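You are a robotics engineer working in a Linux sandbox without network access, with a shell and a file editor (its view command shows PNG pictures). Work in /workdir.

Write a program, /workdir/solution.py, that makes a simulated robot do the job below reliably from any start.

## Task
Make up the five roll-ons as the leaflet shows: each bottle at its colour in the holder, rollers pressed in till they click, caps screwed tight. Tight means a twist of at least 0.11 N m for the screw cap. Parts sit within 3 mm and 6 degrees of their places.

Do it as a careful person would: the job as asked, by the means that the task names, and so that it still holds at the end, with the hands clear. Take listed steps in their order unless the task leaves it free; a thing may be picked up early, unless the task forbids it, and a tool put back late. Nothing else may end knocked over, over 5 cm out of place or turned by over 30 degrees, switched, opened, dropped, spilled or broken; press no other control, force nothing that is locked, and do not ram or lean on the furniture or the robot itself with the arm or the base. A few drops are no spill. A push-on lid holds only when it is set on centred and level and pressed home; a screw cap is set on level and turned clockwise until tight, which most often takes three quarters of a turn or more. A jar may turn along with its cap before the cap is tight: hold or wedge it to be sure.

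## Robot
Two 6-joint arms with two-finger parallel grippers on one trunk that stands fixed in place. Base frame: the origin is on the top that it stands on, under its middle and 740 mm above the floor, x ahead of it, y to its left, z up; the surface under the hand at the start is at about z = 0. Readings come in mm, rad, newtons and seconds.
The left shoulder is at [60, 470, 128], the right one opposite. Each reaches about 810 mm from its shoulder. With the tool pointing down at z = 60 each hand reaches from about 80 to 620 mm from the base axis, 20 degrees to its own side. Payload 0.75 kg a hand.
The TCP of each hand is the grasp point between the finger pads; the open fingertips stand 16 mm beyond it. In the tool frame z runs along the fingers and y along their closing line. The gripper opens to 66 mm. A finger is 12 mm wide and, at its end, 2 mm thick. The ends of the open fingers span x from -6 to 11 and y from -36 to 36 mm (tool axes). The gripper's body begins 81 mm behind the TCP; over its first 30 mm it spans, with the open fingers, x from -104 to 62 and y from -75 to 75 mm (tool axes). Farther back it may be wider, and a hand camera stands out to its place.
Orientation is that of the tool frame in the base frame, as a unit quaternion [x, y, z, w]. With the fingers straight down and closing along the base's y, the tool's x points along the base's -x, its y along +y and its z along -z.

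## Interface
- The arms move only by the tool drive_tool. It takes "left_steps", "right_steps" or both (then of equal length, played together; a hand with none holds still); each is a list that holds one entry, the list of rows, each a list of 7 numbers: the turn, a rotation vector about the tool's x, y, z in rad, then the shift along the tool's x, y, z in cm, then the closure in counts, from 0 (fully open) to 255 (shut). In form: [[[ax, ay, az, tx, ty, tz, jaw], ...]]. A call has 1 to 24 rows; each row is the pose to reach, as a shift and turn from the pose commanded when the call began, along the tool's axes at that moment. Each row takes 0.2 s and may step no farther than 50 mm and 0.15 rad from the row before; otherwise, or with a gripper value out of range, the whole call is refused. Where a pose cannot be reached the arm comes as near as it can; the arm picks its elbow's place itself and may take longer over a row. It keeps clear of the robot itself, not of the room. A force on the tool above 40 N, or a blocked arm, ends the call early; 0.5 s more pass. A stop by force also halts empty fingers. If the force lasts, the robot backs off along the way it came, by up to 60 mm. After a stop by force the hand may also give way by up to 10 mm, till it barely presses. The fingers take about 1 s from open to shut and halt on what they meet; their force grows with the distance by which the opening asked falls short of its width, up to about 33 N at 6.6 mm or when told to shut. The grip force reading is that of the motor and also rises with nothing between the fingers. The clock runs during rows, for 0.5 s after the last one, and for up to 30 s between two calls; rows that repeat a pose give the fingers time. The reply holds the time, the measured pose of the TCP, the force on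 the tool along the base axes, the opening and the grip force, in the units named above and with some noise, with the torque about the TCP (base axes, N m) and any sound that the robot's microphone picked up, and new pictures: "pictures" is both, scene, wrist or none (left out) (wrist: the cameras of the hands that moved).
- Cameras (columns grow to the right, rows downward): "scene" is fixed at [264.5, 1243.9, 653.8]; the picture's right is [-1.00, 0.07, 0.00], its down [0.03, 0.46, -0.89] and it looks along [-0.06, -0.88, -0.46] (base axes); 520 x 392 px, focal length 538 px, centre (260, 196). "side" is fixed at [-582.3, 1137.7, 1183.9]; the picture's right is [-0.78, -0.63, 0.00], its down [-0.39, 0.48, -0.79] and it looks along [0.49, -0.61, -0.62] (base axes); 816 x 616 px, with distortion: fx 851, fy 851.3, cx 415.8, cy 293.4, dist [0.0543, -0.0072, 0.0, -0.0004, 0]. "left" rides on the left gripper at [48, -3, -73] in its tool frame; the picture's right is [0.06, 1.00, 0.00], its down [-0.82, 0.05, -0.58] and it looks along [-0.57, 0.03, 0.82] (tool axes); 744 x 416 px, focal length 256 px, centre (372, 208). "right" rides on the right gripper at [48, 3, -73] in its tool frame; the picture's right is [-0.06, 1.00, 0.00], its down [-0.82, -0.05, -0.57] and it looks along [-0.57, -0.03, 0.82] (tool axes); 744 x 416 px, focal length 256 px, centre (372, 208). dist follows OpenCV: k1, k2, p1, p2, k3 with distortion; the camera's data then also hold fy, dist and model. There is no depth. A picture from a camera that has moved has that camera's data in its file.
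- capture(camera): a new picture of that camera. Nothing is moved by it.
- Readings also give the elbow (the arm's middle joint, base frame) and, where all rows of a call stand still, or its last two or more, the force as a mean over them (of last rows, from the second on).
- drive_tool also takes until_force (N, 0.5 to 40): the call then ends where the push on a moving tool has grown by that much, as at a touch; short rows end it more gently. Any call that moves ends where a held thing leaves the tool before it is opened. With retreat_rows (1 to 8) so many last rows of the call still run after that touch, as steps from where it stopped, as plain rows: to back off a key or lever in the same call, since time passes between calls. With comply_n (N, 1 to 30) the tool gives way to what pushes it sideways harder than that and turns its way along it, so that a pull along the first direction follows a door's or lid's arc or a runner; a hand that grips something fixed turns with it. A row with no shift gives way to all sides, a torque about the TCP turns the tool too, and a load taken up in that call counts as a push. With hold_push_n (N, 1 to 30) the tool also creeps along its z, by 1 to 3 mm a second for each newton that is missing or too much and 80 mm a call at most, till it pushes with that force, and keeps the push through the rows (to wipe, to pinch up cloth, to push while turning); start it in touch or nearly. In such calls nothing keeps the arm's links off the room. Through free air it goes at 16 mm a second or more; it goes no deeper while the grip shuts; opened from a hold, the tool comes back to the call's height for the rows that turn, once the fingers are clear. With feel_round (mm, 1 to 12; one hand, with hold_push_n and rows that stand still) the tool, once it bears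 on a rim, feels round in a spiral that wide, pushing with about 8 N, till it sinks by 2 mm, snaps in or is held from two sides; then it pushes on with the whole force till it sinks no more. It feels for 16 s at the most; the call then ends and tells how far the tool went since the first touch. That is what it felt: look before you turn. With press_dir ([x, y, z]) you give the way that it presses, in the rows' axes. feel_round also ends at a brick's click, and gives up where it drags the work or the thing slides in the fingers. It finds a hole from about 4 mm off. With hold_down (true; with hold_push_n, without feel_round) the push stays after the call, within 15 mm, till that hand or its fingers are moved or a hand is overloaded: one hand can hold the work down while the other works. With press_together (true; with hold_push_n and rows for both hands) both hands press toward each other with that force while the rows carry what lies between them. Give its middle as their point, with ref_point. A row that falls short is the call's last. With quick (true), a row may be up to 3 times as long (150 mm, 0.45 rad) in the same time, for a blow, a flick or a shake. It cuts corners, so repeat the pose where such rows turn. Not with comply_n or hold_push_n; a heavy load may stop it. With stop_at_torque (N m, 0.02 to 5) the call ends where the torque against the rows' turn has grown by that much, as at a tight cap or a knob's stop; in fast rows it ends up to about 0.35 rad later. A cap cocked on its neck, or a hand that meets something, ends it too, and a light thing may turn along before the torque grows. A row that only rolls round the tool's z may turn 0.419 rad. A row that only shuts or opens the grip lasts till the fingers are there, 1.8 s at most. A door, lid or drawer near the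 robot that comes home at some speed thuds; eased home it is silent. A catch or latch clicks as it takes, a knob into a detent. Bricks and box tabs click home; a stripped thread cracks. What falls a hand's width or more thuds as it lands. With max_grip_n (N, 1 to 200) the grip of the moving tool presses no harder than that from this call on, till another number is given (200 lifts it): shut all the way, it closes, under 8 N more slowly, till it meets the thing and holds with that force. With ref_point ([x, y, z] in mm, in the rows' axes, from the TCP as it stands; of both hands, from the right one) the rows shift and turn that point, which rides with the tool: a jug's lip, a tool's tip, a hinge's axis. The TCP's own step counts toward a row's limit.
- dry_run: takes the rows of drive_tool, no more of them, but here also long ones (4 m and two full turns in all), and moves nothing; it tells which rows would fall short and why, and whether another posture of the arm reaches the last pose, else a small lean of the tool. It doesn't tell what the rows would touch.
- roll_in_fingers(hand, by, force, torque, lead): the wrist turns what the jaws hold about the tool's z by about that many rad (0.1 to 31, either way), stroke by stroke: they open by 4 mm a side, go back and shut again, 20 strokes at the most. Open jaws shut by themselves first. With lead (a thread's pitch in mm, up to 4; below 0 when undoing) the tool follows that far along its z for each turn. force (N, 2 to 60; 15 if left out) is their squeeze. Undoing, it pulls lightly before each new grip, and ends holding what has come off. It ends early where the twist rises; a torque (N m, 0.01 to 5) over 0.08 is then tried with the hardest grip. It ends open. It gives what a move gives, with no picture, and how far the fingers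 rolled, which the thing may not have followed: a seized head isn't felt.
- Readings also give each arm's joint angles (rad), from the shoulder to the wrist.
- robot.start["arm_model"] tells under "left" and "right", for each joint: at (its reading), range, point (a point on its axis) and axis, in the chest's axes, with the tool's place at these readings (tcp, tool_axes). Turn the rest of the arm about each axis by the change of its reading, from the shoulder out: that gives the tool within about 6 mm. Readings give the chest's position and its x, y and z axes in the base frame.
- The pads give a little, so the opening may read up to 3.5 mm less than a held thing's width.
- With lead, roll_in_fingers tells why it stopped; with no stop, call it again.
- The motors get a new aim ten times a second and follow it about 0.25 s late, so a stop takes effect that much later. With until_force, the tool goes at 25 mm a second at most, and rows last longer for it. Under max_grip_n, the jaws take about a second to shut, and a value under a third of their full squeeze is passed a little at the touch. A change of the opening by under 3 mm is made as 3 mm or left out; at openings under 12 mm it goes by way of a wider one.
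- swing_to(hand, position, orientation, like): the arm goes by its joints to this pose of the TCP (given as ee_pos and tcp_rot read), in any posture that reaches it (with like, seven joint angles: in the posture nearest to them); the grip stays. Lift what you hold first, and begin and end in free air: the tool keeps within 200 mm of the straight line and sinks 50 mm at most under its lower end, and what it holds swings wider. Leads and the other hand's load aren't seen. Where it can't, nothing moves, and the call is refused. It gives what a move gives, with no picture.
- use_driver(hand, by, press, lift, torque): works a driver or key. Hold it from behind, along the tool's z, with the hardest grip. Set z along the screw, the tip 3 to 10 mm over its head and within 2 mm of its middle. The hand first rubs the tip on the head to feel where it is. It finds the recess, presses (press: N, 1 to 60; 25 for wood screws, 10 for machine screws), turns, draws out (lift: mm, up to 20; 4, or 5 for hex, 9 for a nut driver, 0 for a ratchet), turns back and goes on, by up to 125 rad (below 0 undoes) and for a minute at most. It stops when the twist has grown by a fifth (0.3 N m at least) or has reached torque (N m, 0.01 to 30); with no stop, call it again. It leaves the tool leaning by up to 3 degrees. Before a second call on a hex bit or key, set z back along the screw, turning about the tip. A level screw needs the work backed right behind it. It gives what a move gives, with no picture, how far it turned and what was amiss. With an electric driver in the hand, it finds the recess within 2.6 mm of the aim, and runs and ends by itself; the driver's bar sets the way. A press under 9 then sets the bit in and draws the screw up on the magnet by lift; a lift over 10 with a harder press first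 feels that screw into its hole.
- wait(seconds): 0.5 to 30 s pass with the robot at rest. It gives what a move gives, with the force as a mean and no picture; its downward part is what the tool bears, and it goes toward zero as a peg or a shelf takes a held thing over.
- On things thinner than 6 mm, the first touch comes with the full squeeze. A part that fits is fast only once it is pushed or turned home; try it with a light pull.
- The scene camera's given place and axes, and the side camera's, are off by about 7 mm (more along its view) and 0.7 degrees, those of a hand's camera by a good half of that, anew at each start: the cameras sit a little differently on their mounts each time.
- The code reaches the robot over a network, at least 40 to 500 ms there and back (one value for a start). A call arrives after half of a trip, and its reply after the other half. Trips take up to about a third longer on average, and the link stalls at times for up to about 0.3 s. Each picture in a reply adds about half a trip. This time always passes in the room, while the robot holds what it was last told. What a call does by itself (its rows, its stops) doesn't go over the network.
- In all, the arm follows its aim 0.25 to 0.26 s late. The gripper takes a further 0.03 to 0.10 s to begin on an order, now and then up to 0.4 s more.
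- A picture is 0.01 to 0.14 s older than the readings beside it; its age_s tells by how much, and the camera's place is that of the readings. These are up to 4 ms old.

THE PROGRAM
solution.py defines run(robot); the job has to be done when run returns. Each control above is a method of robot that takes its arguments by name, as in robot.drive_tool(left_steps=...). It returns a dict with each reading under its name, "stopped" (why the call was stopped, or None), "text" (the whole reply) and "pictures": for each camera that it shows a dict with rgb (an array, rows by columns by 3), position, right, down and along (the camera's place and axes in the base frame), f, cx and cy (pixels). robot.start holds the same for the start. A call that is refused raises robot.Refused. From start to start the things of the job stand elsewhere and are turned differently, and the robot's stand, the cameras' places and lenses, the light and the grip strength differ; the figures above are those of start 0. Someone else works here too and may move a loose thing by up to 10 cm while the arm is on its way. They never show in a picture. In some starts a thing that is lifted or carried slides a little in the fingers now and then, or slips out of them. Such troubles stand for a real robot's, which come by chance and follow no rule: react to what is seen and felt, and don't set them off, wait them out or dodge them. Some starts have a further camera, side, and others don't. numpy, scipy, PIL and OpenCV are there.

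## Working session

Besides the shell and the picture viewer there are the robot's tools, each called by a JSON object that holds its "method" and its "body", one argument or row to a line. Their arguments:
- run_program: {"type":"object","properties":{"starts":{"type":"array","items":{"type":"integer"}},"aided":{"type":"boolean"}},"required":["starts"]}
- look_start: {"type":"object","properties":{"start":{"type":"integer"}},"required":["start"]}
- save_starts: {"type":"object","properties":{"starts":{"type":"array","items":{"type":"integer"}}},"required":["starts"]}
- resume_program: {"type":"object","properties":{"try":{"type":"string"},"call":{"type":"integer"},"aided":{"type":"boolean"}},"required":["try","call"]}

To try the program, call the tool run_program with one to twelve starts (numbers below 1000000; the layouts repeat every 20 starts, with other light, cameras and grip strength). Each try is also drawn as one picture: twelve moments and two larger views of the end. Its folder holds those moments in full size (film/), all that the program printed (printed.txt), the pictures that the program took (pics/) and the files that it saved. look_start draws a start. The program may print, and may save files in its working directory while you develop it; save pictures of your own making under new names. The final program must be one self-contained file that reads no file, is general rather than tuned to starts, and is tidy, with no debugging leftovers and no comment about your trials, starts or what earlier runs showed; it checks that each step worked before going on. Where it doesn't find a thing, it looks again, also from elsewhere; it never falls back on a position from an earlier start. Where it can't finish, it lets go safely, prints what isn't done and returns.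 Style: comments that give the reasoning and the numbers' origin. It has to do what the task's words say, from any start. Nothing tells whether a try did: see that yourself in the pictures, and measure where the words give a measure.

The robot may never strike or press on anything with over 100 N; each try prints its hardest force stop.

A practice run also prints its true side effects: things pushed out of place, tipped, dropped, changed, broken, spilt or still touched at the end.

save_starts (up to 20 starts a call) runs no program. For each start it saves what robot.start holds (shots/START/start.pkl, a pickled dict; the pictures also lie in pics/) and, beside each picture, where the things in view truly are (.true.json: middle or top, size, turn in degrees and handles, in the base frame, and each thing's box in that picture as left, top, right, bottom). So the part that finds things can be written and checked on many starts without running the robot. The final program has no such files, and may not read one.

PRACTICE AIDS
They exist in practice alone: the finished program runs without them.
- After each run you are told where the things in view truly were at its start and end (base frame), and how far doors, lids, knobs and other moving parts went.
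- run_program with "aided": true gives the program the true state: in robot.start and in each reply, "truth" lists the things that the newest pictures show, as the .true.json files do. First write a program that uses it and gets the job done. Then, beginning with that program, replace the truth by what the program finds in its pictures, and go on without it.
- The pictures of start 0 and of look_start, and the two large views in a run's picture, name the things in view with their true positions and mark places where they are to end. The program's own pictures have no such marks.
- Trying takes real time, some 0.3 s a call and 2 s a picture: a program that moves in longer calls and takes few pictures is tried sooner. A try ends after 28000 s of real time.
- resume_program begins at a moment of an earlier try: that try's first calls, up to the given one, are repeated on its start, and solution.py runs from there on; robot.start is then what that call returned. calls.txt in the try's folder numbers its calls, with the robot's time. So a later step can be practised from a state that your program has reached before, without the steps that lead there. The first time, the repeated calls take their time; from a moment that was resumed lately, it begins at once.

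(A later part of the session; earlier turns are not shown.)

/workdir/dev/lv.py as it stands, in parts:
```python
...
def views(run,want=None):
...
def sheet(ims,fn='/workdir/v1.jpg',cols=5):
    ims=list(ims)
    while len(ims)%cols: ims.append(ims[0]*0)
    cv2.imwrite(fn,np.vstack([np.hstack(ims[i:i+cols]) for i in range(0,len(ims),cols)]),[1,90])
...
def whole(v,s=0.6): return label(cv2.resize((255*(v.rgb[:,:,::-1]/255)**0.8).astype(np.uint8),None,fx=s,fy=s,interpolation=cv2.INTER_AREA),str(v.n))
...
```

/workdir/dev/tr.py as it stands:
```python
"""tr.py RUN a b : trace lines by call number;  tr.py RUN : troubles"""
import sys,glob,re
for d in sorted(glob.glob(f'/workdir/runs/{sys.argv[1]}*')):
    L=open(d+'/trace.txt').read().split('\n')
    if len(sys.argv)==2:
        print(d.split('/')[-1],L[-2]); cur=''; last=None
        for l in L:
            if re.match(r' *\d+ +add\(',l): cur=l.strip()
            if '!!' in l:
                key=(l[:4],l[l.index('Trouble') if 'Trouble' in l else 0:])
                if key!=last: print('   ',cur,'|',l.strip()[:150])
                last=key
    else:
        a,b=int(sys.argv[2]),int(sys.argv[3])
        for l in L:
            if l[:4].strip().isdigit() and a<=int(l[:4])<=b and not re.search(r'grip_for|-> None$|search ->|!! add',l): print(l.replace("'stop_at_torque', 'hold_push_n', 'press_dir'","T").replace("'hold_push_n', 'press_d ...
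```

{"method": "run_program", "body": {
  "starts": [155,142,175,146,147,152,157,159,158,140,143,149]
}}

```text
start 155: the program ran to its end; ended at 1767 s after 1114 calls; force stops 0; side effects: none; picture: runs/035_start155/film.png
truly, at the start (base frame, mm): capping holder middle [206.0, 90.0, 16.0], turned 140.0 degrees; red scent bottle middle [314.0, 402.0, 40.0], turned -91.0 degrees; yellow scent bottle middle [315.0, 466.0, 40.0], turned -91.0 degrees; green scent bottle middle [250.0, 371.0, 40.0], turned -91.0 degrees; blue scent bottle middle [313.0, 338.0, 40.0], turned -91.0 degrees; purple scent bottle middle [251.0, 435.0, 40.0], turned -91.0 degrees; ball roller middle [236.0, -107.0, 24.0], turned -90.0 degrees; screw cap middle [298.0, -107.0, 21.0], turned -90.0 degrees; ball roller middle [236.0, -155.0, 24.0], turned -90.0 degrees; screw cap middle [298.0, -155.0, 21.0], turned -90.0 degrees; ball roller middle [236.0, -203.0, 24.0], turned -90.0 degrees; screw cap middle [298.0, -203.0, 21.0], turned -90.0 degrees; ball roller middle [235.0, -251.0, 24.0], turned -90.0 degrees; screw cap middle [297.0, -251.0, 21.0], turned -90.0 degrees; ball roller middle [235.0, -299.0, 24.0], turned -90.0 degrees; screw cap middle [297.0, -299.0, 21.0], turned -90.0 degrees
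truly, at the end (base frame, mm): capping holder middle [206.0, 90.0, 16.0], turned 140.0 degrees; red scent bottle middle [291.0, 11.0, 44.0], turned 48.0 degrees; yellow scent bottle middle [247.0, 48.0, 44.0], turned 52.0 degrees; green scent bottle middle [202.0, 86.0, 44.0], turned 49.0 degrees; blue scent bottle middle [157.0, 124.0, 44.0], turned 50.0 degrees; purple scent bottle middle [113.0, 160.0, 44.0], turned 50.0 degrees; ball roller middle [113.0, 160.0, 84.0], turned -145.0 degrees; screw cap middle [247.0, 48.0, 85.0], turned 50.0 degrees; ball roller middle [247.0, 48.0, 84.0], turned 51.0 degrees; screw cap middle [202.0, 86.0, 85.0], turned 32.0 degrees; ball roller middle [202.0, 86.0, 84.0], turned 50.0 degrees; screw cap middle [291.0, 11.0, 85.0], turned -129.0 degrees; ball roller middle [157.0, 124.0, 84.0], turned -158.0 degrees; screw cap middle [113.0, 160.0, 85.0], turned -69.0 degrees; ball roller middle [291.0, 11.0, 84.0], turned -130.0 degrees; screw cap middle [157.0, 124.0, 85.0], turned -84.0 degrees
green roller: the roller did not go in
blue cap: there is no bare place for the cap
blue cap: there is no bare place for the cap
blue cap: there is no bare place for the cap
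blue cap: there is no bare place for the cap
All five roll-ons are made up.

start 142: the program ran to its end; ended at 1988 s after 1009 calls; force stops 0; side effects: none; picture: runs/035_start142/film.png
truly, at the start (base frame, mm): capping holder middle [286.0, 110.0, 16.0], turned 94.0 degrees; red scent bottle middle [401.0, 409.0, 40.0], turned -102.0 degrees; yellow scent bottle middle [415.0, 471.0, 40.0], turned -102.0 degrees; green scent bottle middle [332.0, 391.0, 40.0], turned -102.0 degrees; blue scent bottle middle [388.0, 346.0, 40.0], turned -102.0 degrees; purple scent bottle middle [346.0, 454.0, 40.0], turned -102.0 degrees; ball roller middle [293.0, -112.0, 24.0], turned -97.0 degrees; screw cap middle [354.0, -119.0, 21.0], turned -97.0 degrees; ball roller middle [287.0, -160.0, 24.0], turned -97.0 degrees; screw cap middle [349.0, -167.0, 21.0], turned -97.0 degrees; ball roller middle [282.0, -207.0, 24.0], turned -97.0 degrees; screw cap middle [343.0, -214.0, 21.0], turned -97.0 degrees; ball roller middle [276.0, -255.0, 24.0], turned -97.0 degrees; screw cap middle [338.0, -262.0, 21.0], turned -97.0 degrees; ball roller middle [271.0, -303.0, 24.0], turned -97.0 degrees; screw cap middle [332.0, -310.0, 21.0], turned -97.0 degrees
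truly, at the end (base frame, mm): capping holder middle [286.0, 110.0, 16.0], turned 94.0 degrees; red scent bottle middle [289.0, -7.0, 44.0], turned 7.0 degrees; yellow scent bottle middle [284.0, 52.0, 44.0], turned 5.0 degrees; green scent bottle middle [280.0, 110.0, 44.0], turned 5.0 degrees; blue scent bottle middle [276.0, 168.0, 44.0], turned 4.0 degrees; purple scent bottle middle [271.0, 226.0, 44.0], turned 3.0 degrees; ball roller middle [271.0, 226.0, 84.0], turned -34.0 degrees; screw cap middle [280.0, 110.0, 85.0], turned 179.0 degrees; ball roller middle [276.0, 168.0, 84.0], turned -20.0 degrees; screw cap middle [289.0, -7.0, 85.0], turned 0.0 degrees; ball roller middle [280.0, 110.0, 84.0], turned -30.0 degrees; screw cap middle [271.0, 226.0, 85.0], turned 175.0 degrees; ball roller middle [284.0, 52.0, 84.0], turned -31.0 degrees; screw cap middle [276.0, 168.0, 85.0], turned 173.0 degrees; ball roller middle [289.0, -7.0, 84.0], turned -2.0 degrees; screw cap middle [284.0, 52.0, 85.0], turned 165.0 degrees
yellow cap: the cap does not stay in one place
All five roll-ons are made up.

start 175: the program ran to its end; ended at 1573 s after 1055 calls; force stops 0; side effects: none; picture: runs/035_start175/film.png
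truly, at the start (base frame, mm): capping holder middle [206.0, 90.0, 16.0], turned 140.0 degrees; red scent bottle middle [314.0, 402.0, 40.0], turned -91.0 degrees; yellow scent bottle middle [315.0, 466.0, 40.0], turned -91.0 degrees; green scent bottle middle [250.0, 371.0, 40.0], turned -91.0 degrees; blue scent bottle middle [313.0, 338.0, 40.0], turned -91.0 degrees; purple scent bottle middle [251.0, 435.0, 40.0], turned -91.0 degrees; ball roller middle [236.0, -107.0, 24.0], turned -90.0 degrees; screw cap middle [298.0, -107.0, 21.0], turned -90.0 degrees; ball roller middle [236.0, -155.0, 24.0], turned -90.0 degrees; screw cap middle [298.0, -155.0, 21.0], turned -90.0 degrees; ball roller middle [236.0, -203.0, 24.0], turned -90.0 degrees; screw cap middle [298.0, -203.0, 21.0], turned -90.0 degrees; ball roller middle [235.0, -251.0, 24.0], turned -90.0 degrees; screw cap middle [297.0, -251.0, 21.0], turned -90.0 degrees; ball roller middle [235.0, -299.0, 24.0], turned -90.0 degrees; screw cap middle [297.0, -299.0, 21.0], turned -90.0 degrees
truly, at the end (base frame, mm): capping holder middle [206.0, 90.0, 16.0], turned 140.0 degrees; red scent bottle middle [291.0, 11.0, 44.0], turned 49.0 degrees; yellow scent bottle middle [246.0, 48.0, 44.0], turned 52.0 degrees; green scent bottle middle [202.0, 86.0, 44.0], turned 49.0 degrees; blue scent bottle middle [157.0, 123.0, 44.0], turned 48.0 degrees; purple scent bottle middle [113.0, 161.0, 44.0], turned 50.0 degrees; ball roller middle [113.0, 161.0, 84.0], turned -145.0 degrees; screw cap middle [202.0, 86.0, 85.0], turned 34.0 degrees; ball roller middle [246.0, 48.0, 84.0], turned 50.0 degrees; screw cap middle [246.0, 48.0, 85.0], turned 50.0 degrees; ball roller middle [202.0, 86.0, 84.0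], turned 51.0 degrees; screw cap middle [291.0, 11.0, 85.0], turned -129.0 degrees; ball roller middle [157.0, 123.0, 84.0], turned -160.0 degrees; screw cap middle [113.0, 161.0, 85.0], turned -12.0 degrees; ball roller middle [291.0, 11.0, 84.0], turned -129.0 degrees; screw cap middle [157.0, 123.0, 85.0], turned 64.0 degrees
All five roll-ons are made up.

start 146: the program ran to its end; ended at 1477 s after 893 calls; force stops 0; side effects: none; picture: runs/035_start146/film.png
truly, at the start (base frame, mm): capping holder middle [270.0, 27.0, 16.0], turned -97.0 degrees; red scent bottle middle [379.0, 340.0, 40.0], turned -94.0 degrees; yellow scent bottle middle [383.0, 404.0, 40.0], turned -94.0 degrees; green scent bottle middle [313.0, 313.0, 40.0], turned -94.0 degrees; blue scent bottle middle [374.0, 277.0, 40.0], turned -94.0 degrees; purple scent bottle middle [317.0, 377.0, 40.0], turned -94.0 degrees; ball roller middle [303.0, -209.0, 24.0], turned -97.0 degrees; screw cap middle [365.0, -216.0, 21.0], turned -97.0 degrees; ball roller middle [298.0, -257.0, 24.0], turned -97.0 degrees; screw cap middle [359.0, -264.0, 21.0], turned -97.0 degrees; ball roller middle [292.0, -304.0, 24.0], turned -97.0 degrees; screw cap middle [353.0, -312.0, 21.0], turned -97.0 degrees; ball roller middle [286.0, -352.0, 24.0], turned -97.0 degrees; screw cap middle [348.0, -359.0, 21.0], turned -97.0 degrees; ball roller middle [281.0, -400.0, 24.0], turned -97.0 degrees; screw cap middle [342.0, -407.0, 21.0], turned -97.0 degrees
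truly, at the end (base frame, mm): capping holder middle [270.0, 27.0, 16.0], turned -97.0 degrees; red scent bottle middle [289.0, 142.0, 44.0], turned 177.0 degrees; yellow scent bottle middle [283.0, 85.0, 44.0], turned 177.0 degrees; green scent bottle middle [276.0, 27.0, 44.0], turned 177.0 degrees; blue scent bottle middle [268.0, -31.0, 44.0], turned 175.0 degrees; purple scent bottle middle [263.0, -89.0, 44.0], turned 172.0 degrees; ball roller middle [263.0, -89.0, 84.0], turned 165.0 degrees; screw cap middle [268.0, -31.0, 85.0], turned 166.0 degrees; ball roller middle [268.0, -31.0, 84.0], turned 168.0 degrees; screw cap middle [283.0, 85.0, 85.0], turned 96.0 degrees; ball roller middle [289.0, 142.0, 84.0], turned 168.0 degrees; screw cap middle [276.0, 27.0, 85.0], turned 169.0 degrees; ball roller middle [276.0, 27.0, 84.0], turned 169.0 degrees; screw cap middle [263.0, -89.0, 85.0], turned 165.0 degrees; ball roller middle [283.0, 85.0, 84.0], turned 170.0 degrees; screw cap middle [289.0, 142.0, 85.0], turned 141.0 degrees
All five roll-ons are made up.

start 147: the program ran to its end; ended at 1549 s after 966 calls; force stops 0; side effects: none; picture: runs/035_start147/film.png
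truly, at the start (base frame, mm): capping holder middle [237.0, 106.0, 16.0], turned -86.0 degrees; red scent bottle middle [316.0, 433.0, 40.0], turned -69.0 degrees; yellow scent bottle middle [293.0, 492.0, 40.0], turned -69.0 degrees; green scent bottle middle [268.0, 380.0, 40.0], turned -69.0 degrees; blue scent bottle middle [340.0, 373.0, 40.0], turned -69.0 degrees; purple scent bottle middle [245.0, 439.0, 40.0], turned -69.0 degrees; ball roller middle [296.0, -107.0, 24.0], turned -95.0 degrees; screw cap middle [358.0, -113.0, 21.0], turned -95.0 degrees; ball roller middle [292.0, -155.0, 24.0], turned -95.0 degrees; screw cap middle [354.0, -160.0, 21.0], turned -95.0 degrees; ball roller middle [288.0, -203.0, 24.0], turned -95.0 degrees; screw cap middle [350.0, -208.0, 21.0], turned -95.0 degrees; ball roller middle [284.0, -251.0, 24.0], turned -95.0 degrees; screw cap middle [346.0, -256.0, 21.0], turned -95.0 degrees; ball roller middle [280.0, -299.0, 24.0], turned -95.0 degrees; screw cap middle [342.0, -304.0, 21.0], turned -95.0 degrees
truly, at the end (base frame, mm): capping holder middle [237.0, 106.0, 16.0], turned -86.0 degrees; red scent bottle middle [235.0, 222.0, 44.0], turned -177.0 degrees; yellow scent bottle middle [239.0, 164.0, 44.0], turned -177.0 degrees; green scent bottle middle [242.0, 107.0, 44.0], turned -177.0 degrees; blue scent bottle middle [246.0, 48.0, 44.0], turned -175.0 degrees; purple scent bottle middle [250.0, -10.0, 44.0], turned -175.0 degrees; ball roller middle [250.0, -10.0, 84.0], turned -179.0 degrees; screw cap middle [250.0, -10.0, 85.0], turned -179.0 degrees; ball roller middle [242.0, 107.0, 84.0], turned 177.0 degrees; screw cap middle [246.0, 48.0, 85.0], turned -179.0 degrees; ball roller middle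 [246.0, 48.0, 84.0], turned 180.0 degrees; screw cap middle [242.0, 107.0, 85.0], turned -136.0 degrees; ball roller middle [239.0, 164.0, 84.0], turned 175.0 degrees; screw cap middle [239.0, 164.0, 85.0], turned -164.0 degrees; ball roller middle [235.0, 222.0, 84.0], turned 178.0 degrees; screw cap middle [235.0, 222.0, 85.0], turned -135.0 degrees
All five roll-ons are made up.

start 152: the program ran to its end; ended at 1554 s after 1018 calls; force stops 0; side effects: none; picture: runs/035_start152/film.png
truly, at the start (base frame, mm): capping holder middle [304.0, 41.0, 16.0], turned 18.0 degrees; red scent bottle middle [348.0, 378.0, 40.0], turned -57.0 degrees; yellow scent bottle middle [313.0, 432.0, 40.0], turned -57.0 degrees; green scent bottle middle [312.0, 316.0, 40.0], turned -57.0 degrees; blue scent bottle middle [383.0, 324.0, 40.0], turned -57.0 degrees; purple scent bottle middle [277.0, 370.0, 40.0], turned -57.0 degrees; ball roller middle [346.0, -154.0, 24.0], turned -100.0 degrees; screw cap middle [407.0, -164.0, 21.0], turned -100.0 degrees; ball roller middle [338.0, -201.0, 24.0], turned -100.0 degrees; screw cap middle [399.0, -211.0, 21.0], turned -100.0 degrees; ball roller middle [330.0, -248.0, 24.0], turned -100.0 degrees; screw cap middle [391.0, -259.0, 21.0], turned -100.0 degrees; ball roller middle [322.0, -296.0, 24.0], turned -100.0 degrees; screw cap middle [383.0, -306.0, 21.0], turned -100.0 degrees; ball roller middle [314.0, -343.0, 24.0], turned -100.0 degrees; screw cap middle [375.0, -353.0, 21.0], turned -100.0 degrees
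truly, at the end (base frame, mm): capping holder middle [304.0, 41.0, 16.0], turned 18.0 degrees; red scent bottle middle [192.0, 12.0, 44.0], turned 108.0 degrees; yellow scent bottle middle [247.0, 28.0, 44.0], turned 110.0 degrees; green scent bottle middle [302.0, 48.0, 44.0], turned 109.0 degrees; blue scent bottle middle [358.0, 66.0, 44.0], turned -71.0 degrees; purple scent bottle middle [413.0, 84.0, 44.0], turned -72.0 degrees; ball roller middle [413.0, 84.0, 84.0], turned -83.0 degrees; screw cap middle [413.0, 84.0, 85.0], turned -83.0 degrees; ball roller middle [302.0, 48.0, 84.0], turned 99.0 degrees; screw cap middle [302.0, 48.0, 85.0], turned 98.0 degrees; ball roller middle [247.0, 28.0, 84.0], turned -81.0 degrees; screw cap middle [192.0, 12.0, 85.0], turned 97.0 degrees; ball roller middle [358.0, 66.0, 84.0], turned -82.0 degrees; screw cap middle [247.0, 28.0, 85.0], turned -83.0 degrees; ball roller middle [192.0, 12.0, 84.0], turned 97.0 degrees; screw cap middle [358.0, 66.0, 85.0], turned -82.0 degrees
All five roll-ons are made up.

start 157: the program ran to its end; ended at 1587 s after 1011 calls; force stops 0; side effects: none; picture: runs/035_start157/film.png
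truly, at the start (base frame, mm): capping holder middle [243.0, 112.0, 16.0], turned -76.0 degrees; red scent bottle middle [314.0, 448.0, 40.0], turned -76.0 degrees; yellow scent bottle middle [299.0, 511.0, 40.0], turned -76.0 degrees; green scent bottle middle [260.0, 402.0, 40.0], turned -76.0 degrees; blue scent bottle middle [329.0, 386.0, 40.0], turned -76.0 degrees; purple scent bottle middle [245.0, 464.0, 40.0], turned -76.0 degrees; ball roller middle [284.0, -112.0, 24.0], turned -97.0 degrees; screw cap middle [346.0, -120.0, 21.0], turned -97.0 degrees; ball roller middle [278.0, -160.0, 24.0], turned -97.0 degrees; screw cap middle [340.0, -167.0, 21.0], turned -97.0 degrees; ball roller middle [272.0, -207.0, 24.0], turned -97.0 degrees; screw cap middle [334.0, -215.0, 21.0], turned -97.0 degrees; ball roller middle [266.0, -255.0, 24.0], turned -97.0 degrees; screw cap middle [328.0, -263.0, 21.0], turned -97.0 degrees; ball roller middle [260.0, -303.0, 24.0], turned -97.0 degrees; screw cap middle [322.0, -310.0, 21.0], turned -97.0 degrees
truly, at the end (base frame, mm): capping holder middle [243.0, 113.0, 16.0], turned -76.0 degrees; red scent bottle middle [221.0, 227.0, 44.0], turned -163.0 degrees; yellow scent bottle middle [235.0, 171.0, 44.0], turned -163.0 degrees; green scent bottle middle [249.0, 115.0, 44.0], turned -162.0 degrees; blue scent bottle middle [263.0, 58.0, 44.0], turned -163.0 degrees; purple scent bottle middle [277.0, 1.0, 44.0], turned -165.0 degrees; ball roller middle [277.0, 1.0, 84.0], turned -172.0 degrees; screw cap middle [235.0, 171.0, 85.0], turned 154.0 degrees; ball roller middle [249.0, 115.0, 84.0], turned -36.0 degrees; screw cap middle [277.0, 1.0, 85.0], turned -172.0 degrees; ball roller middle [263.0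, 58.0, 84.0], turned -40.0 degrees; screw cap middle [263.0, 58.0, 85.0], turned 158.0 degrees; ball roller middle [235.0, 171.0, 84.0], turned -36.0 degrees; screw cap middle [221.0, 227.0, 85.0], turned 168.0 degrees; ball roller middle [221.0, 227.0, 84.0], turned -36.0 degrees; screw cap middle [249.0, 115.0, 85.0], turned 158.0 degrees
All five roll-ons are made up.

start 159: the program ran to its end; ended at 2044 s after 1001 calls; force stops 0; side effects: none; picture: runs/035_start159/film.png
truly, at the start (base frame, mm): capping holder middle [248.0, 110.0, 16.0], turned -85.0 degrees; red scent bottle middle [325.0, 432.0, 40.0], turned -64.0 degrees; yellow scent bottle middle [298.0, 490.0, 40.0], turned -64.0 degrees; green scent bottle middle [281.0, 376.0, 40.0], turned -64.0 degrees; blue scent bottle middle [353.0, 375.0, 40.0], turned -64.0 degrees; purple scent bottle middle [254.0, 434.0, 40.0], turned -64.0 degrees; ball roller middle [263.0, -119.0, 24.0], turned -93.0 degrees; screw cap middle [325.0, -122.0, 21.0], turned -93.0 degrees; ball roller middle [261.0, -167.0, 24.0], turned -93.0 degrees; screw cap middle [323.0, -170.0, 21.0], turned -93.0 degrees; ball roller middle [258.0, -215.0, 24.0], turned -93.0 degrees; screw cap middle [320.0, -218.0, 21.0], turned -93.0 degrees; ball roller middle [255.0, -263.0, 24.0], turned -93.0 degrees; screw cap middle [317.0, -266.0, 21.0], turned -93.0 degrees; ball roller middle [253.0, -311.0, 24.0], turned -93.0 degrees; screw cap middle [315.0, -314.0, 21.0], turned -93.0 degrees
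truly, at the end (base frame, mm): capping holder middle [248.0, 110.0, 16.0], turned -85.0 degrees; red scent bottle middle [243.0, 226.0, 44.0], turned -175.0 degrees; yellow scent bottle middle [249.0, 169.0, 44.0], turned -176.0 degrees; green scent bottle middle [254.0, 111.0, 44.0], turned -174.0 degrees; blue scent bottle middle [259.0, 53.0, 44.0], turned -174.0 degrees; purple scent bottle middle [264.0, -6.0, 44.0], turned -176.0 degrees; ball roller middle [264.0, -6.0, 84.0], turned -180.0 degrees; screw cap middle [249.0, 169.0, 85.0], turned -101.0 degrees; ball roller middle [254.0, 111.0, 84.0], turned -178.0 degrees; screw cap middle [243.0, 226.0, 85.0], turned 33.0 degrees; ball roller middle [259.0, 53.0, 84.0], turned -175.0 degrees; screw cap middle [264.0, -6.0, 85.0], turned -178.0 degrees; ball roller middle [249.0, 169.0, 84.0], turned -178.0 degrees; screw cap middle [259.0, 53.0, 85.0], turned -100.0 degrees; ball roller middle [243.0, 226.0, 84.0], turned -177.0 degrees; screw cap middle [254.0, 111.0, 85.0], turned 33.0 degrees
red cap: the cap does not stay in one place
All five roll-ons are made up.

start 158: the program ran to its end; ended at 1624 s after 1016 calls; force stops 0; side effects: none; picture: runs/035_start158/film.png
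truly, at the start (base frame, mm): capping holder middle [226.0, 118.0, 16.0], turned 121.0 degrees; red scent bottle middle [343.0, 404.0, 40.0], turned -94.0 degrees; yellow scent bottle middle [347.0, 468.0, 40.0], turned -94.0 degrees; green scent bottle middle [277.0, 376.0, 40.0], turned -94.0 degrees; blue scent bottle middle [338.0, 340.0, 40.0], turned -94.0 degrees; purple scent bottle middle [281.0, 440.0, 40.0], turned -94.0 degrees; ball roller middle [291.0, -104.0, 24.0], turned -103.0 degrees; screw cap middle [352.0, -117.0, 21.0], turned -103.0 degrees; ball roller middle [281.0, -150.0, 24.0], turned -103.0 degrees; screw cap middle [341.0, -164.0, 21.0], turned -103.0 degrees; ball roller middle [270.0, -197.0, 24.0], turned -103.0 degrees; screw cap middle [331.0, -211.0, 21.0], turned -103.0 degrees; ball roller middle [260.0, -244.0, 24.0], turned -103.0 degrees; screw cap middle [320.0, -258.0, 21.0], turned -103.0 degrees; ball roller middle [249.0, -291.0, 24.0], turned -103.0 degrees; screw cap middle [310.0, -304.0, 21.0], turned -103.0 degrees
truly, at the end (base frame, mm): capping holder middle [226.0, 118.0, 16.0], turned 121.0 degrees; red scent bottle middle [281.0, 15.0, 44.0], turned 34.0 degrees; yellow scent bottle middle [250.0, 66.0, 44.0], turned 30.0 degrees; green scent bottle middle [221.0, 116.0, 44.0], turned 31.0 degrees; blue scent bottle middle [191.0, 165.0, 44.0], turned 34.0 degrees; purple scent bottle middle [161.0, 215.0, 44.0], turned 33.0 degrees; ball roller middle [161.0, 215.0, 84.0], turned 2.0 degrees; screw cap middle [221.0, 116.0, 85.0], turned 16.0 degrees; ball roller middle [191.0, 165.0, 84.0], turned 4.0 degrees; screw cap middle [250.0, 66.0, 85.0], turned 14.0 degrees; ball roller middle [221.0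, 116.0, 84.0], turned 2.0 degrees; screw cap middle [191.0, 165.0, 85.0], turned 17.0 degrees; ball roller middle [250.0, 66.0, 84.0], turned 2.0 degrees; screw cap middle [161.0, 215.0, 85.0], turned 17.0 degrees; ball roller middle [281.0, 15.0, 84.0], turned 20.0 degrees; screw cap middle [281.0, 15.0, 85.0], turned 18.0 degrees
purple cap: a move was refused: row 1 steps farther than a row can; nothing moved
All five roll-ons are made up.

start 140: the program ran to its end; ended at 140 s after 64 calls; force stops 0; side effects: none; picture: runs/035_start140/film.png
truly, at the start (base frame, mm): capping holder middle [218.0, 138.0, 16.0], turned -29.0 degrees; red scent bottle middle [330.0, 418.0, 40.0], turned -74.0 degrees; yellow scent bottle middle [312.0, 480.0, 40.0], turned -74.0 degrees; green scent bottle middle [278.0, 370.0, 40.0], turned -74.0 degrees; blue scent bottle middle [348.0, 357.0, 40.0], turned -74.0 degrees; purple scent bottle middle [260.0, 431.0, 40.0], turned -74.0 degrees; ball roller middle [256.0, -82.0, 24.0], turned -96.0 degrees; screw cap middle [318.0, -89.0, 21.0], turned -96.0 degrees; ball roller middle [251.0, -130.0, 24.0], turned -96.0 degrees; screw cap middle [313.0, -136.0, 21.0], turned -96.0 degrees; ball roller middle [246.0, -178.0, 24.0], turned -96.0 degrees; screw cap middle [308.0, -184.0, 21.0], turned -96.0 degrees; ball roller middle [242.0, -226.0, 24.0], turned -96.0 degrees; screw cap middle [303.0, -232.0, 21.0], turned -96.0 degrees; ball roller middle [237.0, -273.0, 24.0], turned -96.0 degrees; screw cap middle [298.0, -280.0, 21.0], turned -96.0 degrees
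truly, at the end (base frame, mm): capping holder middle [218.0, 138.0, 16.0], turned -29.0 degrees; red scent bottle middle [322.0, 411.0, 40.0], turned -79.0 degrees; yellow scent bottle middle [312.0, 480.0, 40.0], turned -74.0 degrees; green scent bottle middle [278.0, 370.0, 40.0], turned -74.0 degrees; blue scent bottle middle [348.0, 357.0, 40.0], turned -74.0 degrees; purple scent bottle middle [260.0, 431.0, 40.0], turned -74.0 degrees; ball roller middle [256.0, -82.0, 24.0], turned -96.0 degrees; screw cap middle [318.0, -89.0, 21.0], turned -96.0 degrees; ball roller middle [251.0, -130.0, 24.0], turned -96.0 degrees; screw cap middle [313.0, -136.0, 21.0], turned -96.0 degrees; ball roller middle [246.0, -178.0, 24.0], turned -96.0 degrees; screw cap middle [308.0, -184.0, 21.0], turned -96.0 degrees; ball roller middle [242.0, -226.0, 24.0], turned -96.0 degrees; screw cap middle [303.0, -232.0, 21.0], turned -96.0 degrees; ball roller middle [237.0, -273.0, 24.0], turned -96.0 degrees; screw cap middle [298.0, -280.0, 21.0], turned -96.0 degrees
red bottle: the bottle slipped in the fingers
red bottle: the bottle is out of reach
red bottle: the bottle is out of reach
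red bottle: the bottle is out of reach
red bottle: the bottle is out of reach
red bottle: the bottle is out of reach
Not done: red bottle, yellow bottle, green bottle, blue bottle, purple bottle, red roller, yellow roller, green roller, blue roller, purple roller, red cap, yellow cap, green cap, blue cap, purple cap.

start 143: the program ran to its end; ended at 1691 s after 917 calls; force stops 0; side effects: none; picture: runs/035_start143/film.png
truly, at the start (base frame, mm): capping holder middle [319.0, -4.0, 16.0], turned -74.0 degrees; red scent bottle middle [356.0, 313.0, 40.0], turned -84.0 degrees; yellow scent bottle middle [349.0, 377.0, 40.0], turned -84.0 degrees; green scent bottle middle [296.0, 275.0, 40.0], turned -84.0 degrees; blue scent bottle middle [362.0, 250.0, 40.0], turned -84.0 degrees; purple scent bottle middle [289.0, 338.0, 40.0], turned -84.0 degrees; ball roller middle [337.0, -217.0, 24.0], turned -93.0 degrees; screw cap middle [399.0, -220.0, 21.0], turned -93.0 degrees; ball roller middle [335.0, -265.0, 24.0], turned -93.0 degrees; screw cap middle [397.0, -268.0, 21.0], turned -93.0 degrees; ball roller middle [332.0, -312.0, 24.0], turned -93.0 degrees; screw cap middle [394.0, -316.0, 21.0], turned -93.0 degrees; ball roller middle [330.0, -360.0, 24.0], turned -93.0 degrees; screw cap middle [391.0, -364.0, 21.0], turned -93.0 degrees; ball roller middle [327.0, -408.0, 24.0], turned -93.0 degrees; screw cap middle [389.0, -412.0, 21.0], turned -93.0 degrees
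truly, at the end (base frame, mm): capping holder middle [319.0, -4.0, 16.0], turned -74.0 degrees; red scent bottle middle [293.0, 110.0, 44.0], turned -162.0 degrees; yellow scent bottle middle [309.0, 54.0, 44.0], turned -166.0 degrees; green scent bottle middle [324.0, -3.0, 44.0], turned -165.0 degrees; blue scent bottle middle [341.0, -57.0, 44.0], turned -165.0 degrees; purple scent bottle middle [356.0, -113.0, 44.0], turned -165.0 degrees; ball roller middle [356.0, -113.0, 84.0], turned -169.0 degrees; screw cap middle [309.0, 54.0, 85.0], turned -168.0 degrees; ball roller middle [324.0, -3.0, 84.0], turned -169.0 degrees; screw cap middle [324.0, -3.0, 85.0], turned -169.0 degrees; ball roller middle [341.0, -57.0, 84.0], turned -170.0 degrees; screw cap middle [356.0, -113.0, 85.0], turned -179.0 degrees; ball roller middle [293.0, 110.0, 84.0], turned -166.0 degrees; screw cap middle [293.0, 110.0, 85.0], turned -165.0 degrees; ball roller middle [309.0, 54.0, 84.0], turned -170.0 degrees; screw cap middle [341.0, -57.0, 85.0], turned -171.0 degrees
All five roll-ons are made up.

start 149: the program ran to its end; ended at 1753 s after 1035 calls; force stops 0; side effects: none; picture: runs/035_start149/film.png
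truly, at the start (base frame, mm): capping holder middle [296.0, 54.0, 16.0], turned -5.0 degrees; red scent bottle middle [344.0, 275.0, 40.0], turned -80.0 degrees; yellow scent bottle middle [333.0, 338.0, 40.0], turned -80.0 degrees; green scent bottle middle [286.0, 233.0, 40.0], turned -80.0 degrees; blue scent bottle middle [355.0, 212.0, 40.0], turned -80.0 degrees; purple scent bottle middle [276.0, 296.0, 40.0], turned -80.0 degrees; ball roller middle [335.0, -206.0, 24.0], turned -104.0 degrees; screw cap middle [395.0, -221.0, 21.0], turned -104.0 degrees; ball roller middle [323.0, -252.0, 24.0], turned -104.0 degrees; screw cap middle [383.0, -268.0, 21.0], turned -104.0 degrees; ball roller middle [311.0, -299.0, 24.0], turned -104.0 degrees; screw cap middle [372.0, -314.0, 21.0], turned -104.0 degrees; ball roller middle [300.0, -346.0, 24.0], turned -104.0 degrees; screw cap middle [360.0, -361.0, 21.0], turned -104.0 degrees; ball roller middle [288.0, -392.0, 24.0], turned -104.0 degrees; screw cap middle [348.0, -407.0, 21.0], turned -104.0 degrees
truly, at the end (base frame, mm): capping holder middle [296.0, 54.0, 16.0], turned -5.0 degrees; red scent bottle middle [182.0, 71.0, 44.0], turned -94.0 degrees; yellow scent bottle middle [239.0, 66.0, 44.0], turned -93.0 degrees; green scent bottle middle [297.0, 61.0, 44.0], turned -96.0 degrees; blue scent bottle middle [354.0, 56.0, 44.0], turned -93.0 degrees; purple scent bottle middle [412.0, 50.0, 44.0], turned -93.0 degrees; ball roller middle [412.0, 50.0, 84.0], turned -104.0 degrees; screw cap middle [412.0, 50.0, 85.0], turned -107.0 degrees; ball roller middle [297.0, 61.0, 84.0], turned -109.0 degrees; screw cap middle [354.0, 56.0, 85.0], turned -109.0 degrees; ball roller middle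 [354.0, 56.0, 84.0], turned -107.0 degrees; screw cap middle [239.0, 66.0, 85.0], turned -110.0 degrees; ball roller middle [239.0, 66.0, 84.0], turned -108.0 degrees; screw cap middle [297.0, 61.0, 85.0], turned -108.0 degrees; ball roller middle [182.0, 71.0, 84.0], turned -108.0 degrees; screw cap middle [182.0, 71.0, 85.0], turned -110.0 degrees
purple roller: the roller did not go in
All five roll-ons are made up.
```

```bash
cd /workdir/dev; python tr.py 035 | grep -v '^035.*real' | cut -c1-160; python tr.py 035_start140 28 64 260
```

```text
    29 add(bottle,0) | 42   !! offer Trouble('the bottle slipped in the fingers')
    46 add(bottle,0) | 48  !! add Trouble('the bottle is out of reach')
    50 add(bottle,0) | 52  !! add Trouble('the bottle is out of reach')
    54 add(bottle,0) | 56  !! add Trouble('the bottle is out of reach')
    58 add(bottle,0) | 60  !! add Trouble('the bottle is out of reach')
    62 add(bottle,0) | 64  !! add Trouble('the bottle is out of reach')
    603 add(cap,1) | 653   !! take Trouble('the cap does not stay in one place')
    416 add(roller,4) | 471  !! add Trouble('the roller did not go in')
    289 add(roller,2) | 346  !! add Trouble('the roller did not go in')
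    785 add(cap,3) | 794   !! bare_place Trouble('there is no bare place for the cap')
    799 add(cap,3) | 808   !! bare_place Trouble('there is no bare place for the cap')
    813 add(cap,3) | 822   !! bare_place Trouble('there is no bare place for the cap')
    827 add(cap,3) | 836   !! bare_place Trouble('there is no bare place for the cap')
    886 add(cap,4) | 979   !! screw Trouble('a move was refused: row 1 steps farther than a row can; nothing moved')
    487 add(cap,0) | 536   !! take Trouble('the cap does not stay in one place')
  29 calibrate() -> 9 L[-12.  -6.  -0.  54.  23.  -8.] R[  8.  -2.   6. -47.  69.  41.] <211.6 136.2 0.0 y-29>
  29 add(bottle,0)
  29  search(bottle,0)
  32   spot(bottle) -> [<325.3 414.9 2.6 y15 s0.95 n74 c0> <307.7 477.1 1.9 y16 s0.58 n30 c1> <271.8 366.0 2.6 y14 s0.85 n64 c2> <343.1 352.3 2.5 y15 s0.86 n62 c3> <254.0 428.6 2.4 y16 s0.96 n86 c4>]
  32  take(L,bottle,0,<325.3 414.9 2.6 y15 s0.95 n74 c0>,-0.21)
  36   spot(bottle) -> [<324.2 415.8 4.1 y14 s0.82 n112 c0> <306.1 480.1 3.3 y15 s0.67 n72 c1> <268.8 367.6 2.4 y15 s0.66 n100 c2>]
  36   grab(L,bottle,<324.2 415.8 4.1 y14 s0.82 n112 c0>,-0.21,1.82)
  41    close_on(L,bottle,<325.0 415.9 4.9 y15 s0.75 n164>) -> gap 31.2 held <8.3 0.0 44.6 y-180>
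  41  offer(L,0,-2.09)
  42      ~ [] <322.4 414.5 159.9 y-76> F[-0.6  0.9 -2.9] gap0.0 stopped in row 5 (left hand): the held thing left the tool; the commanded pose is now the measu  q5 2.21
  42   !! offer Trouble('the bottle slipped in the fingers')
  42 clear_hands()
  46  find_holder_again(L) -> <211.6 136.2 0.0 y-29>
  46 add(bottle,0)
  46  search(bottle,0)
  48   spot(bottle) -> [<316.5 406.4 2.7 y99 s0.96 n69 c0> <307.3 476.4 2.9 y16 s0.99 n82 c1> <270.7 365.1 1.8 y20 s0.89 n65 c2> <342.5 351.3 2.7 y15 s0.86 n61 c3> <253.0 428.0 1.6 y12 s0.86 n67 c4>]
  48 clear_hands()
  50  find_holder_again(L) -> <211.6 136.2 0.0 y-29>
  50 add(bottle,0)
  50  search(bottle,0)
  52   spot(bottle) -> [<316.3 406.5 2.6 y100 s0.95 n69 c0> <307.2 476.5 2.9 y15 s0.99 n83 c1> <270.6 365.4 1.9 y22 s0.88 n65 c2> <342.1 351.6 2.4 y16 s0.89 n64 c3> <253.0 428.1 1.6 y12 s0.87 n69 c4>]
  52 clear_hands()
  54  find_holder_again(L) -> <211.6 136.2 0.0 y-29>
  54 add(bottle,0)
  54  search(bottle,0)
  56   spot(bottle) -> [<316.4 406.6 2.9 y10 s0.96 n70 c0> <307.5 476.6 3.0 y15 s1.00 n84 c1> <270.5 365.4 1.6 y16 s0.80 n59 c2> <342.4 351.2 2.6 y15 s0.86 n62 c3> <253.1 428.3 1.7 y12 s0.85 n66 c4>]
  56 clear_hands()
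  58  find_holder_again(L) -> <211.6 136.2 0.0 y-29>
  58 add(bottle,0)
  58  search(bottle,0)
  60   spot(bottle) -> [<316.3 406.5 2.8 y10 s0.99 n71 c0> <307.1 476.5 2.7 y16 s1.00 n83 c1> <270.6 365.3 1.6 y107 s0.89 n64 c2> <342.2 351.7 2.4 y16 s0.90 n64 c3> <253.0 427.9 1.6 y14 s0.84 n65 c4>]
  60 clear_hands()
  62  find_holder_again(L) -> <211.6 136.2 0.0 y-29>
  62 add(bottle,0)
  62  search(bottle,0)
  64   spot(bottle) -> [<316.6 406.6 2.8 y10 s0.97 n71 c0> <307.6 476.6 2.9 y16 s1.00 n86 c1> <270.8 365.5 1.7 y18 s0.83 n62 c2> <342.4 351.5 2.9 y16 s0.92 n66 c3> <253.4 428.2 1.8 y13 s0.86 n68 c4>]
```

```bash
cd /workdir/dev; grep -E "bare_place|grip_for|add\(cap| take\(" /workdir/runs/035_start155/trace.txt | awk '$1>560' | cut -c1-130; python tr.py 035_start142 612 660 200;  python tr.py 035_start159 510 540 200; python tr.py 035_start158 965 990 200
```

```text
 597 add(cap,1)
 597  grip_for(L,cap,1) -> [-0.00 4.02]
 597  grip_for(R,cap,1) -> [-0.00 4.02]
 600  take(R,cap,1,<292.5 -112.0 3.5 y-0 s0.89 n54>,-0.00)
 680 add(cap,2)
 680  grip_for(L,cap,2) -> [-0.00 4.02]
 680  grip_for(R,cap,2) -> [-0.30 2.71]
 687  bare_place(R,cap) -> <225.0 -30.0 0.0 y60>
 687  take(R,cap,2,<293.0 -160.9 3.3 y0 s0.85 n51>,-0.00)
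 705  take(L,cap,2,<223.8 -28.8 -0.0 y60>,-0.00)
 785 add(cap,3)
 785  grip_for(L,cap,3) -> [-0.12 4.02]
 785  grip_for(R,cap,3) -> None
 794   !! bare_place Trouble('there is no bare place for the cap')
 799 add(cap,3)
 799  grip_for(L,cap,3) -> [-0.12 4.02]
 799  grip_for(R,cap,3) -> None
 808   !! bare_place Trouble('there is no bare place for the cap')
 813 add(cap,3)
 813  grip_for(L,cap,3) -> [-0.12 4.02]
 813  grip_for(R,cap,3) -> None
 822   !! bare_place Trouble('there is no bare place for the cap')
 827 add(cap,3)
 827  grip_for(L,cap,3) -> [-0.18 4.02]
 827  grip_for(R,cap,3) -> None
 836   !! bare_place Trouble('there is no bare place for the cap')
 841 add(cap,3)
 841  grip_for(L,cap,3) -> [-0.24 4.02]
 841  grip_for(R,cap,3) -> None
 848  bare_place(R,cap) -> <180.0 -45.0 0.0 y90>
 848  take(R,cap,3,<292.1 -304.8 3.9 y-0 s0.84 n64>,-0.24)
 871  take(L,cap,3,<177.9 -40.4 -0.0 y90>,-0.24)
 964 add(cap,4)
 964  grip_for(L,cap,4) -> [-0.33 4.02]
 964  grip_for(R,cap,4) -> None
 976  bare_place(R,cap) -> <360.0 -30.0 0.0 y105>
 976  take(R,cap,4,<291.4 -257.1 3.0 y0 s0.88 n53>,-0.00)
 995  take(L,cap,4,<360.6 -25.7 -0.0 y105>,-0.33)
 613   spot(cap) -> [<325.7 -312.5 2.4 y-0 s0.89 n116> <335.5 -217.4 3.2 y0 s0.78 n71> <330.7 -264.4 2.8 y-0 s0.92 n98>]
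 613   grab(R,cap,<325.7 -312.5 2.4 y-0 s0.89 n116>,-0.00,1.57)
 619    close_on(R,cap,<325.7 -312.4 2.1 y-0 s0.83 n167>) -> gap 27.6 held <0.3 0.0 27.8 y180>
 619  set_down(R,<210.0 0.0 0.0 y30>)
 623   see_held(R) -> <207.2 0.8 36.8 y30> held<0.3 -0.1 27.9 y180 s0.96 n126>
 626   let_go(R) -> <209.6 -0.8 27.5 y-150> F[0.5 1.9 0.7] gap42.8  
 627  set_down -> <209.6 0.9 -0.0 y30>
 627  take(L,cap,1,<209.6 0.9 -0.0 y30>,-0.00)
 632   spot(cap) -> [<207.4 0.4 -1.0 y0 s0.88 n112>]
 638   spot(cap) -> [<209.0 -0.1 -1.0 y0 s0.89 n110>]
 643   spot(cap) -> [<207.4 0.5 -1.1 y-0 s0.89 n109>]
 648   spot(cap) -> [<208.8 -0.5 -0.2 y0 s0.91 n115>]
 653   spot(cap) -> [<207.3 0.7 -0.8 y-0 s0.91 n111>]
 653   !! take Trouble('the cap does not stay in one place')
 653 clear_hands()
 658  find_holder_again(L) -> <281.6 109.1 0.0 y94>
 658 add(cap,1)
 658  search(cap,1)
 660   spot(cap) -> [<207.8 -0.7 0.5 y-0 s0.94 n72>]
 660  take(L,cap,1,<207.8 -0.7 0.5 y-0 s0.94 n72>,-0.06)
 511   see_held(R) -> <346.7 1.9 35.2 y135> held<-0.0 -0.1 28.4 y180 s0.94 n115>
 512      ~ ['until_force'] <343.5 0.2 28.5 y-45> F[-1.4 -3.6  1.4] gap27.8 stopped in row 8 (right hand): the force on the tool changed by as much as was asked; the comma ['snap'] q5 -1.33
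 513   let_go(R) -> <343.6 0.4 28.5 y-45> F[2.9 4.2 1.4] gap42.7  ['snap']
 514  set_down -> <343.4 -0.2 0.0 y135>
 514  take(L,cap,0,<343.4 -0.2 0.0 y135>,-0.00)
 520   spot(cap) -> [<344.9 0.9 -0.7 y-0 s0.88 n117>]
 524   spot(cap) -> [<345.5 -1.5 -0.0 y0 s0.94 n116>]
 528   spot(cap) -> [<344.8 1.0 -1.0 y0 s0.94 n118>]
 532   spot(cap) -> [<344.9 -1.1 -1.0 y-0 s0.92 n113>]
 536   spot(cap) -> [<345.0 0.9 -0.9 y-0 s0.92 n116>]
 536   !! take Trouble('the cap does not stay in one place')
 536 clear_hands()
 539  find_holder_again(L) -> <252.3 109.9 0.0 y-85>
 539 add(cap,0)
 539  search(cap,0)
 965   let_go(L) -> <159.3 215.8 98.3 y-47> F[-0.1  0.5 -1.3] gap43.0  
 970   close_on(L,cap,<158.2 214.1 71.7 y0>) -> gap 27.1 held <-0.4 0.0 27.2 y180>
 971      ~ [T] <159.3 212.3 97.6 y111> F[-1.5  3.4  6.5] gap27.1   q5 -0.02
 972      ~ [T] <158.3 212.6 96.6 y-47> F[-1.8  5.3  7.2] gap27.1   q5 -2.78
 974   let_go(L) -> <157.8 214.1 97.7 y-47> F[-0.9  1.  -2.4] gap43.0  
 978   close_on(L,cap,<158.2 214.1 69.5 y0>) -> gap 27.8 held <-0.4 0.0 28.6 y180>
 979      ~ [T] <158.3 211.5 96.8 y112> F[-1.6  1.1  7.2] gap27.8   q5 -0.00
 979      ~ [T] <158.3 211.5 96.8 y112> F[-1.6  1.1  7.2] gap27.8   q5 -0.00
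 979   !! screw Trouble('a move was refused: row 1 steps farther than a row can; nothing moved')
 979 clear_hands()
 981  let_go(L) -> <157.5 213.5 97.5 y111> F[-1.6  2.5 -0.4] gap43.0  
 985  find_holder_again(L) -> <223.4 116.7 0.0 y121>
 985 add(cap,4)
 985  grab(L,cap,<158.8 213.3 69.5 y121>,-0.00,3.68,4)
```

```bash
cd /workdir/dev; ls /workdir/shots/15/pics; python - <<'E'
import cv2,numpy as np,glob
from lv import *
V=views('035_start155',set(range(786,850)))
ims=[whole(v,0.55) for n,v in V.items() if n in(788,790,792,794,846,848)]
sc=cv2.imread(glob.glob('/workdir/shots/15/pics/*scene.png')[0]); 
h,w=ims[0].shape[:2]; ims.append(cv2.resize(sc[60:350],(w,h)))
print(list(V))
sheet(ims,cols=4)
E
```

```text
000_left.json
000_left.png
000_left.true.json
000_right.json
000_right.png
000_right.true.json
000_scene.json
000_scene.png
000_scene.true.json
000_side.json
000_side.png
000_side.true.json
[789, 792, 794, 799, 803, 806, 808, 813, 817, 820, 822, 827, 831, 834, 836, 841, 845, 848]
```

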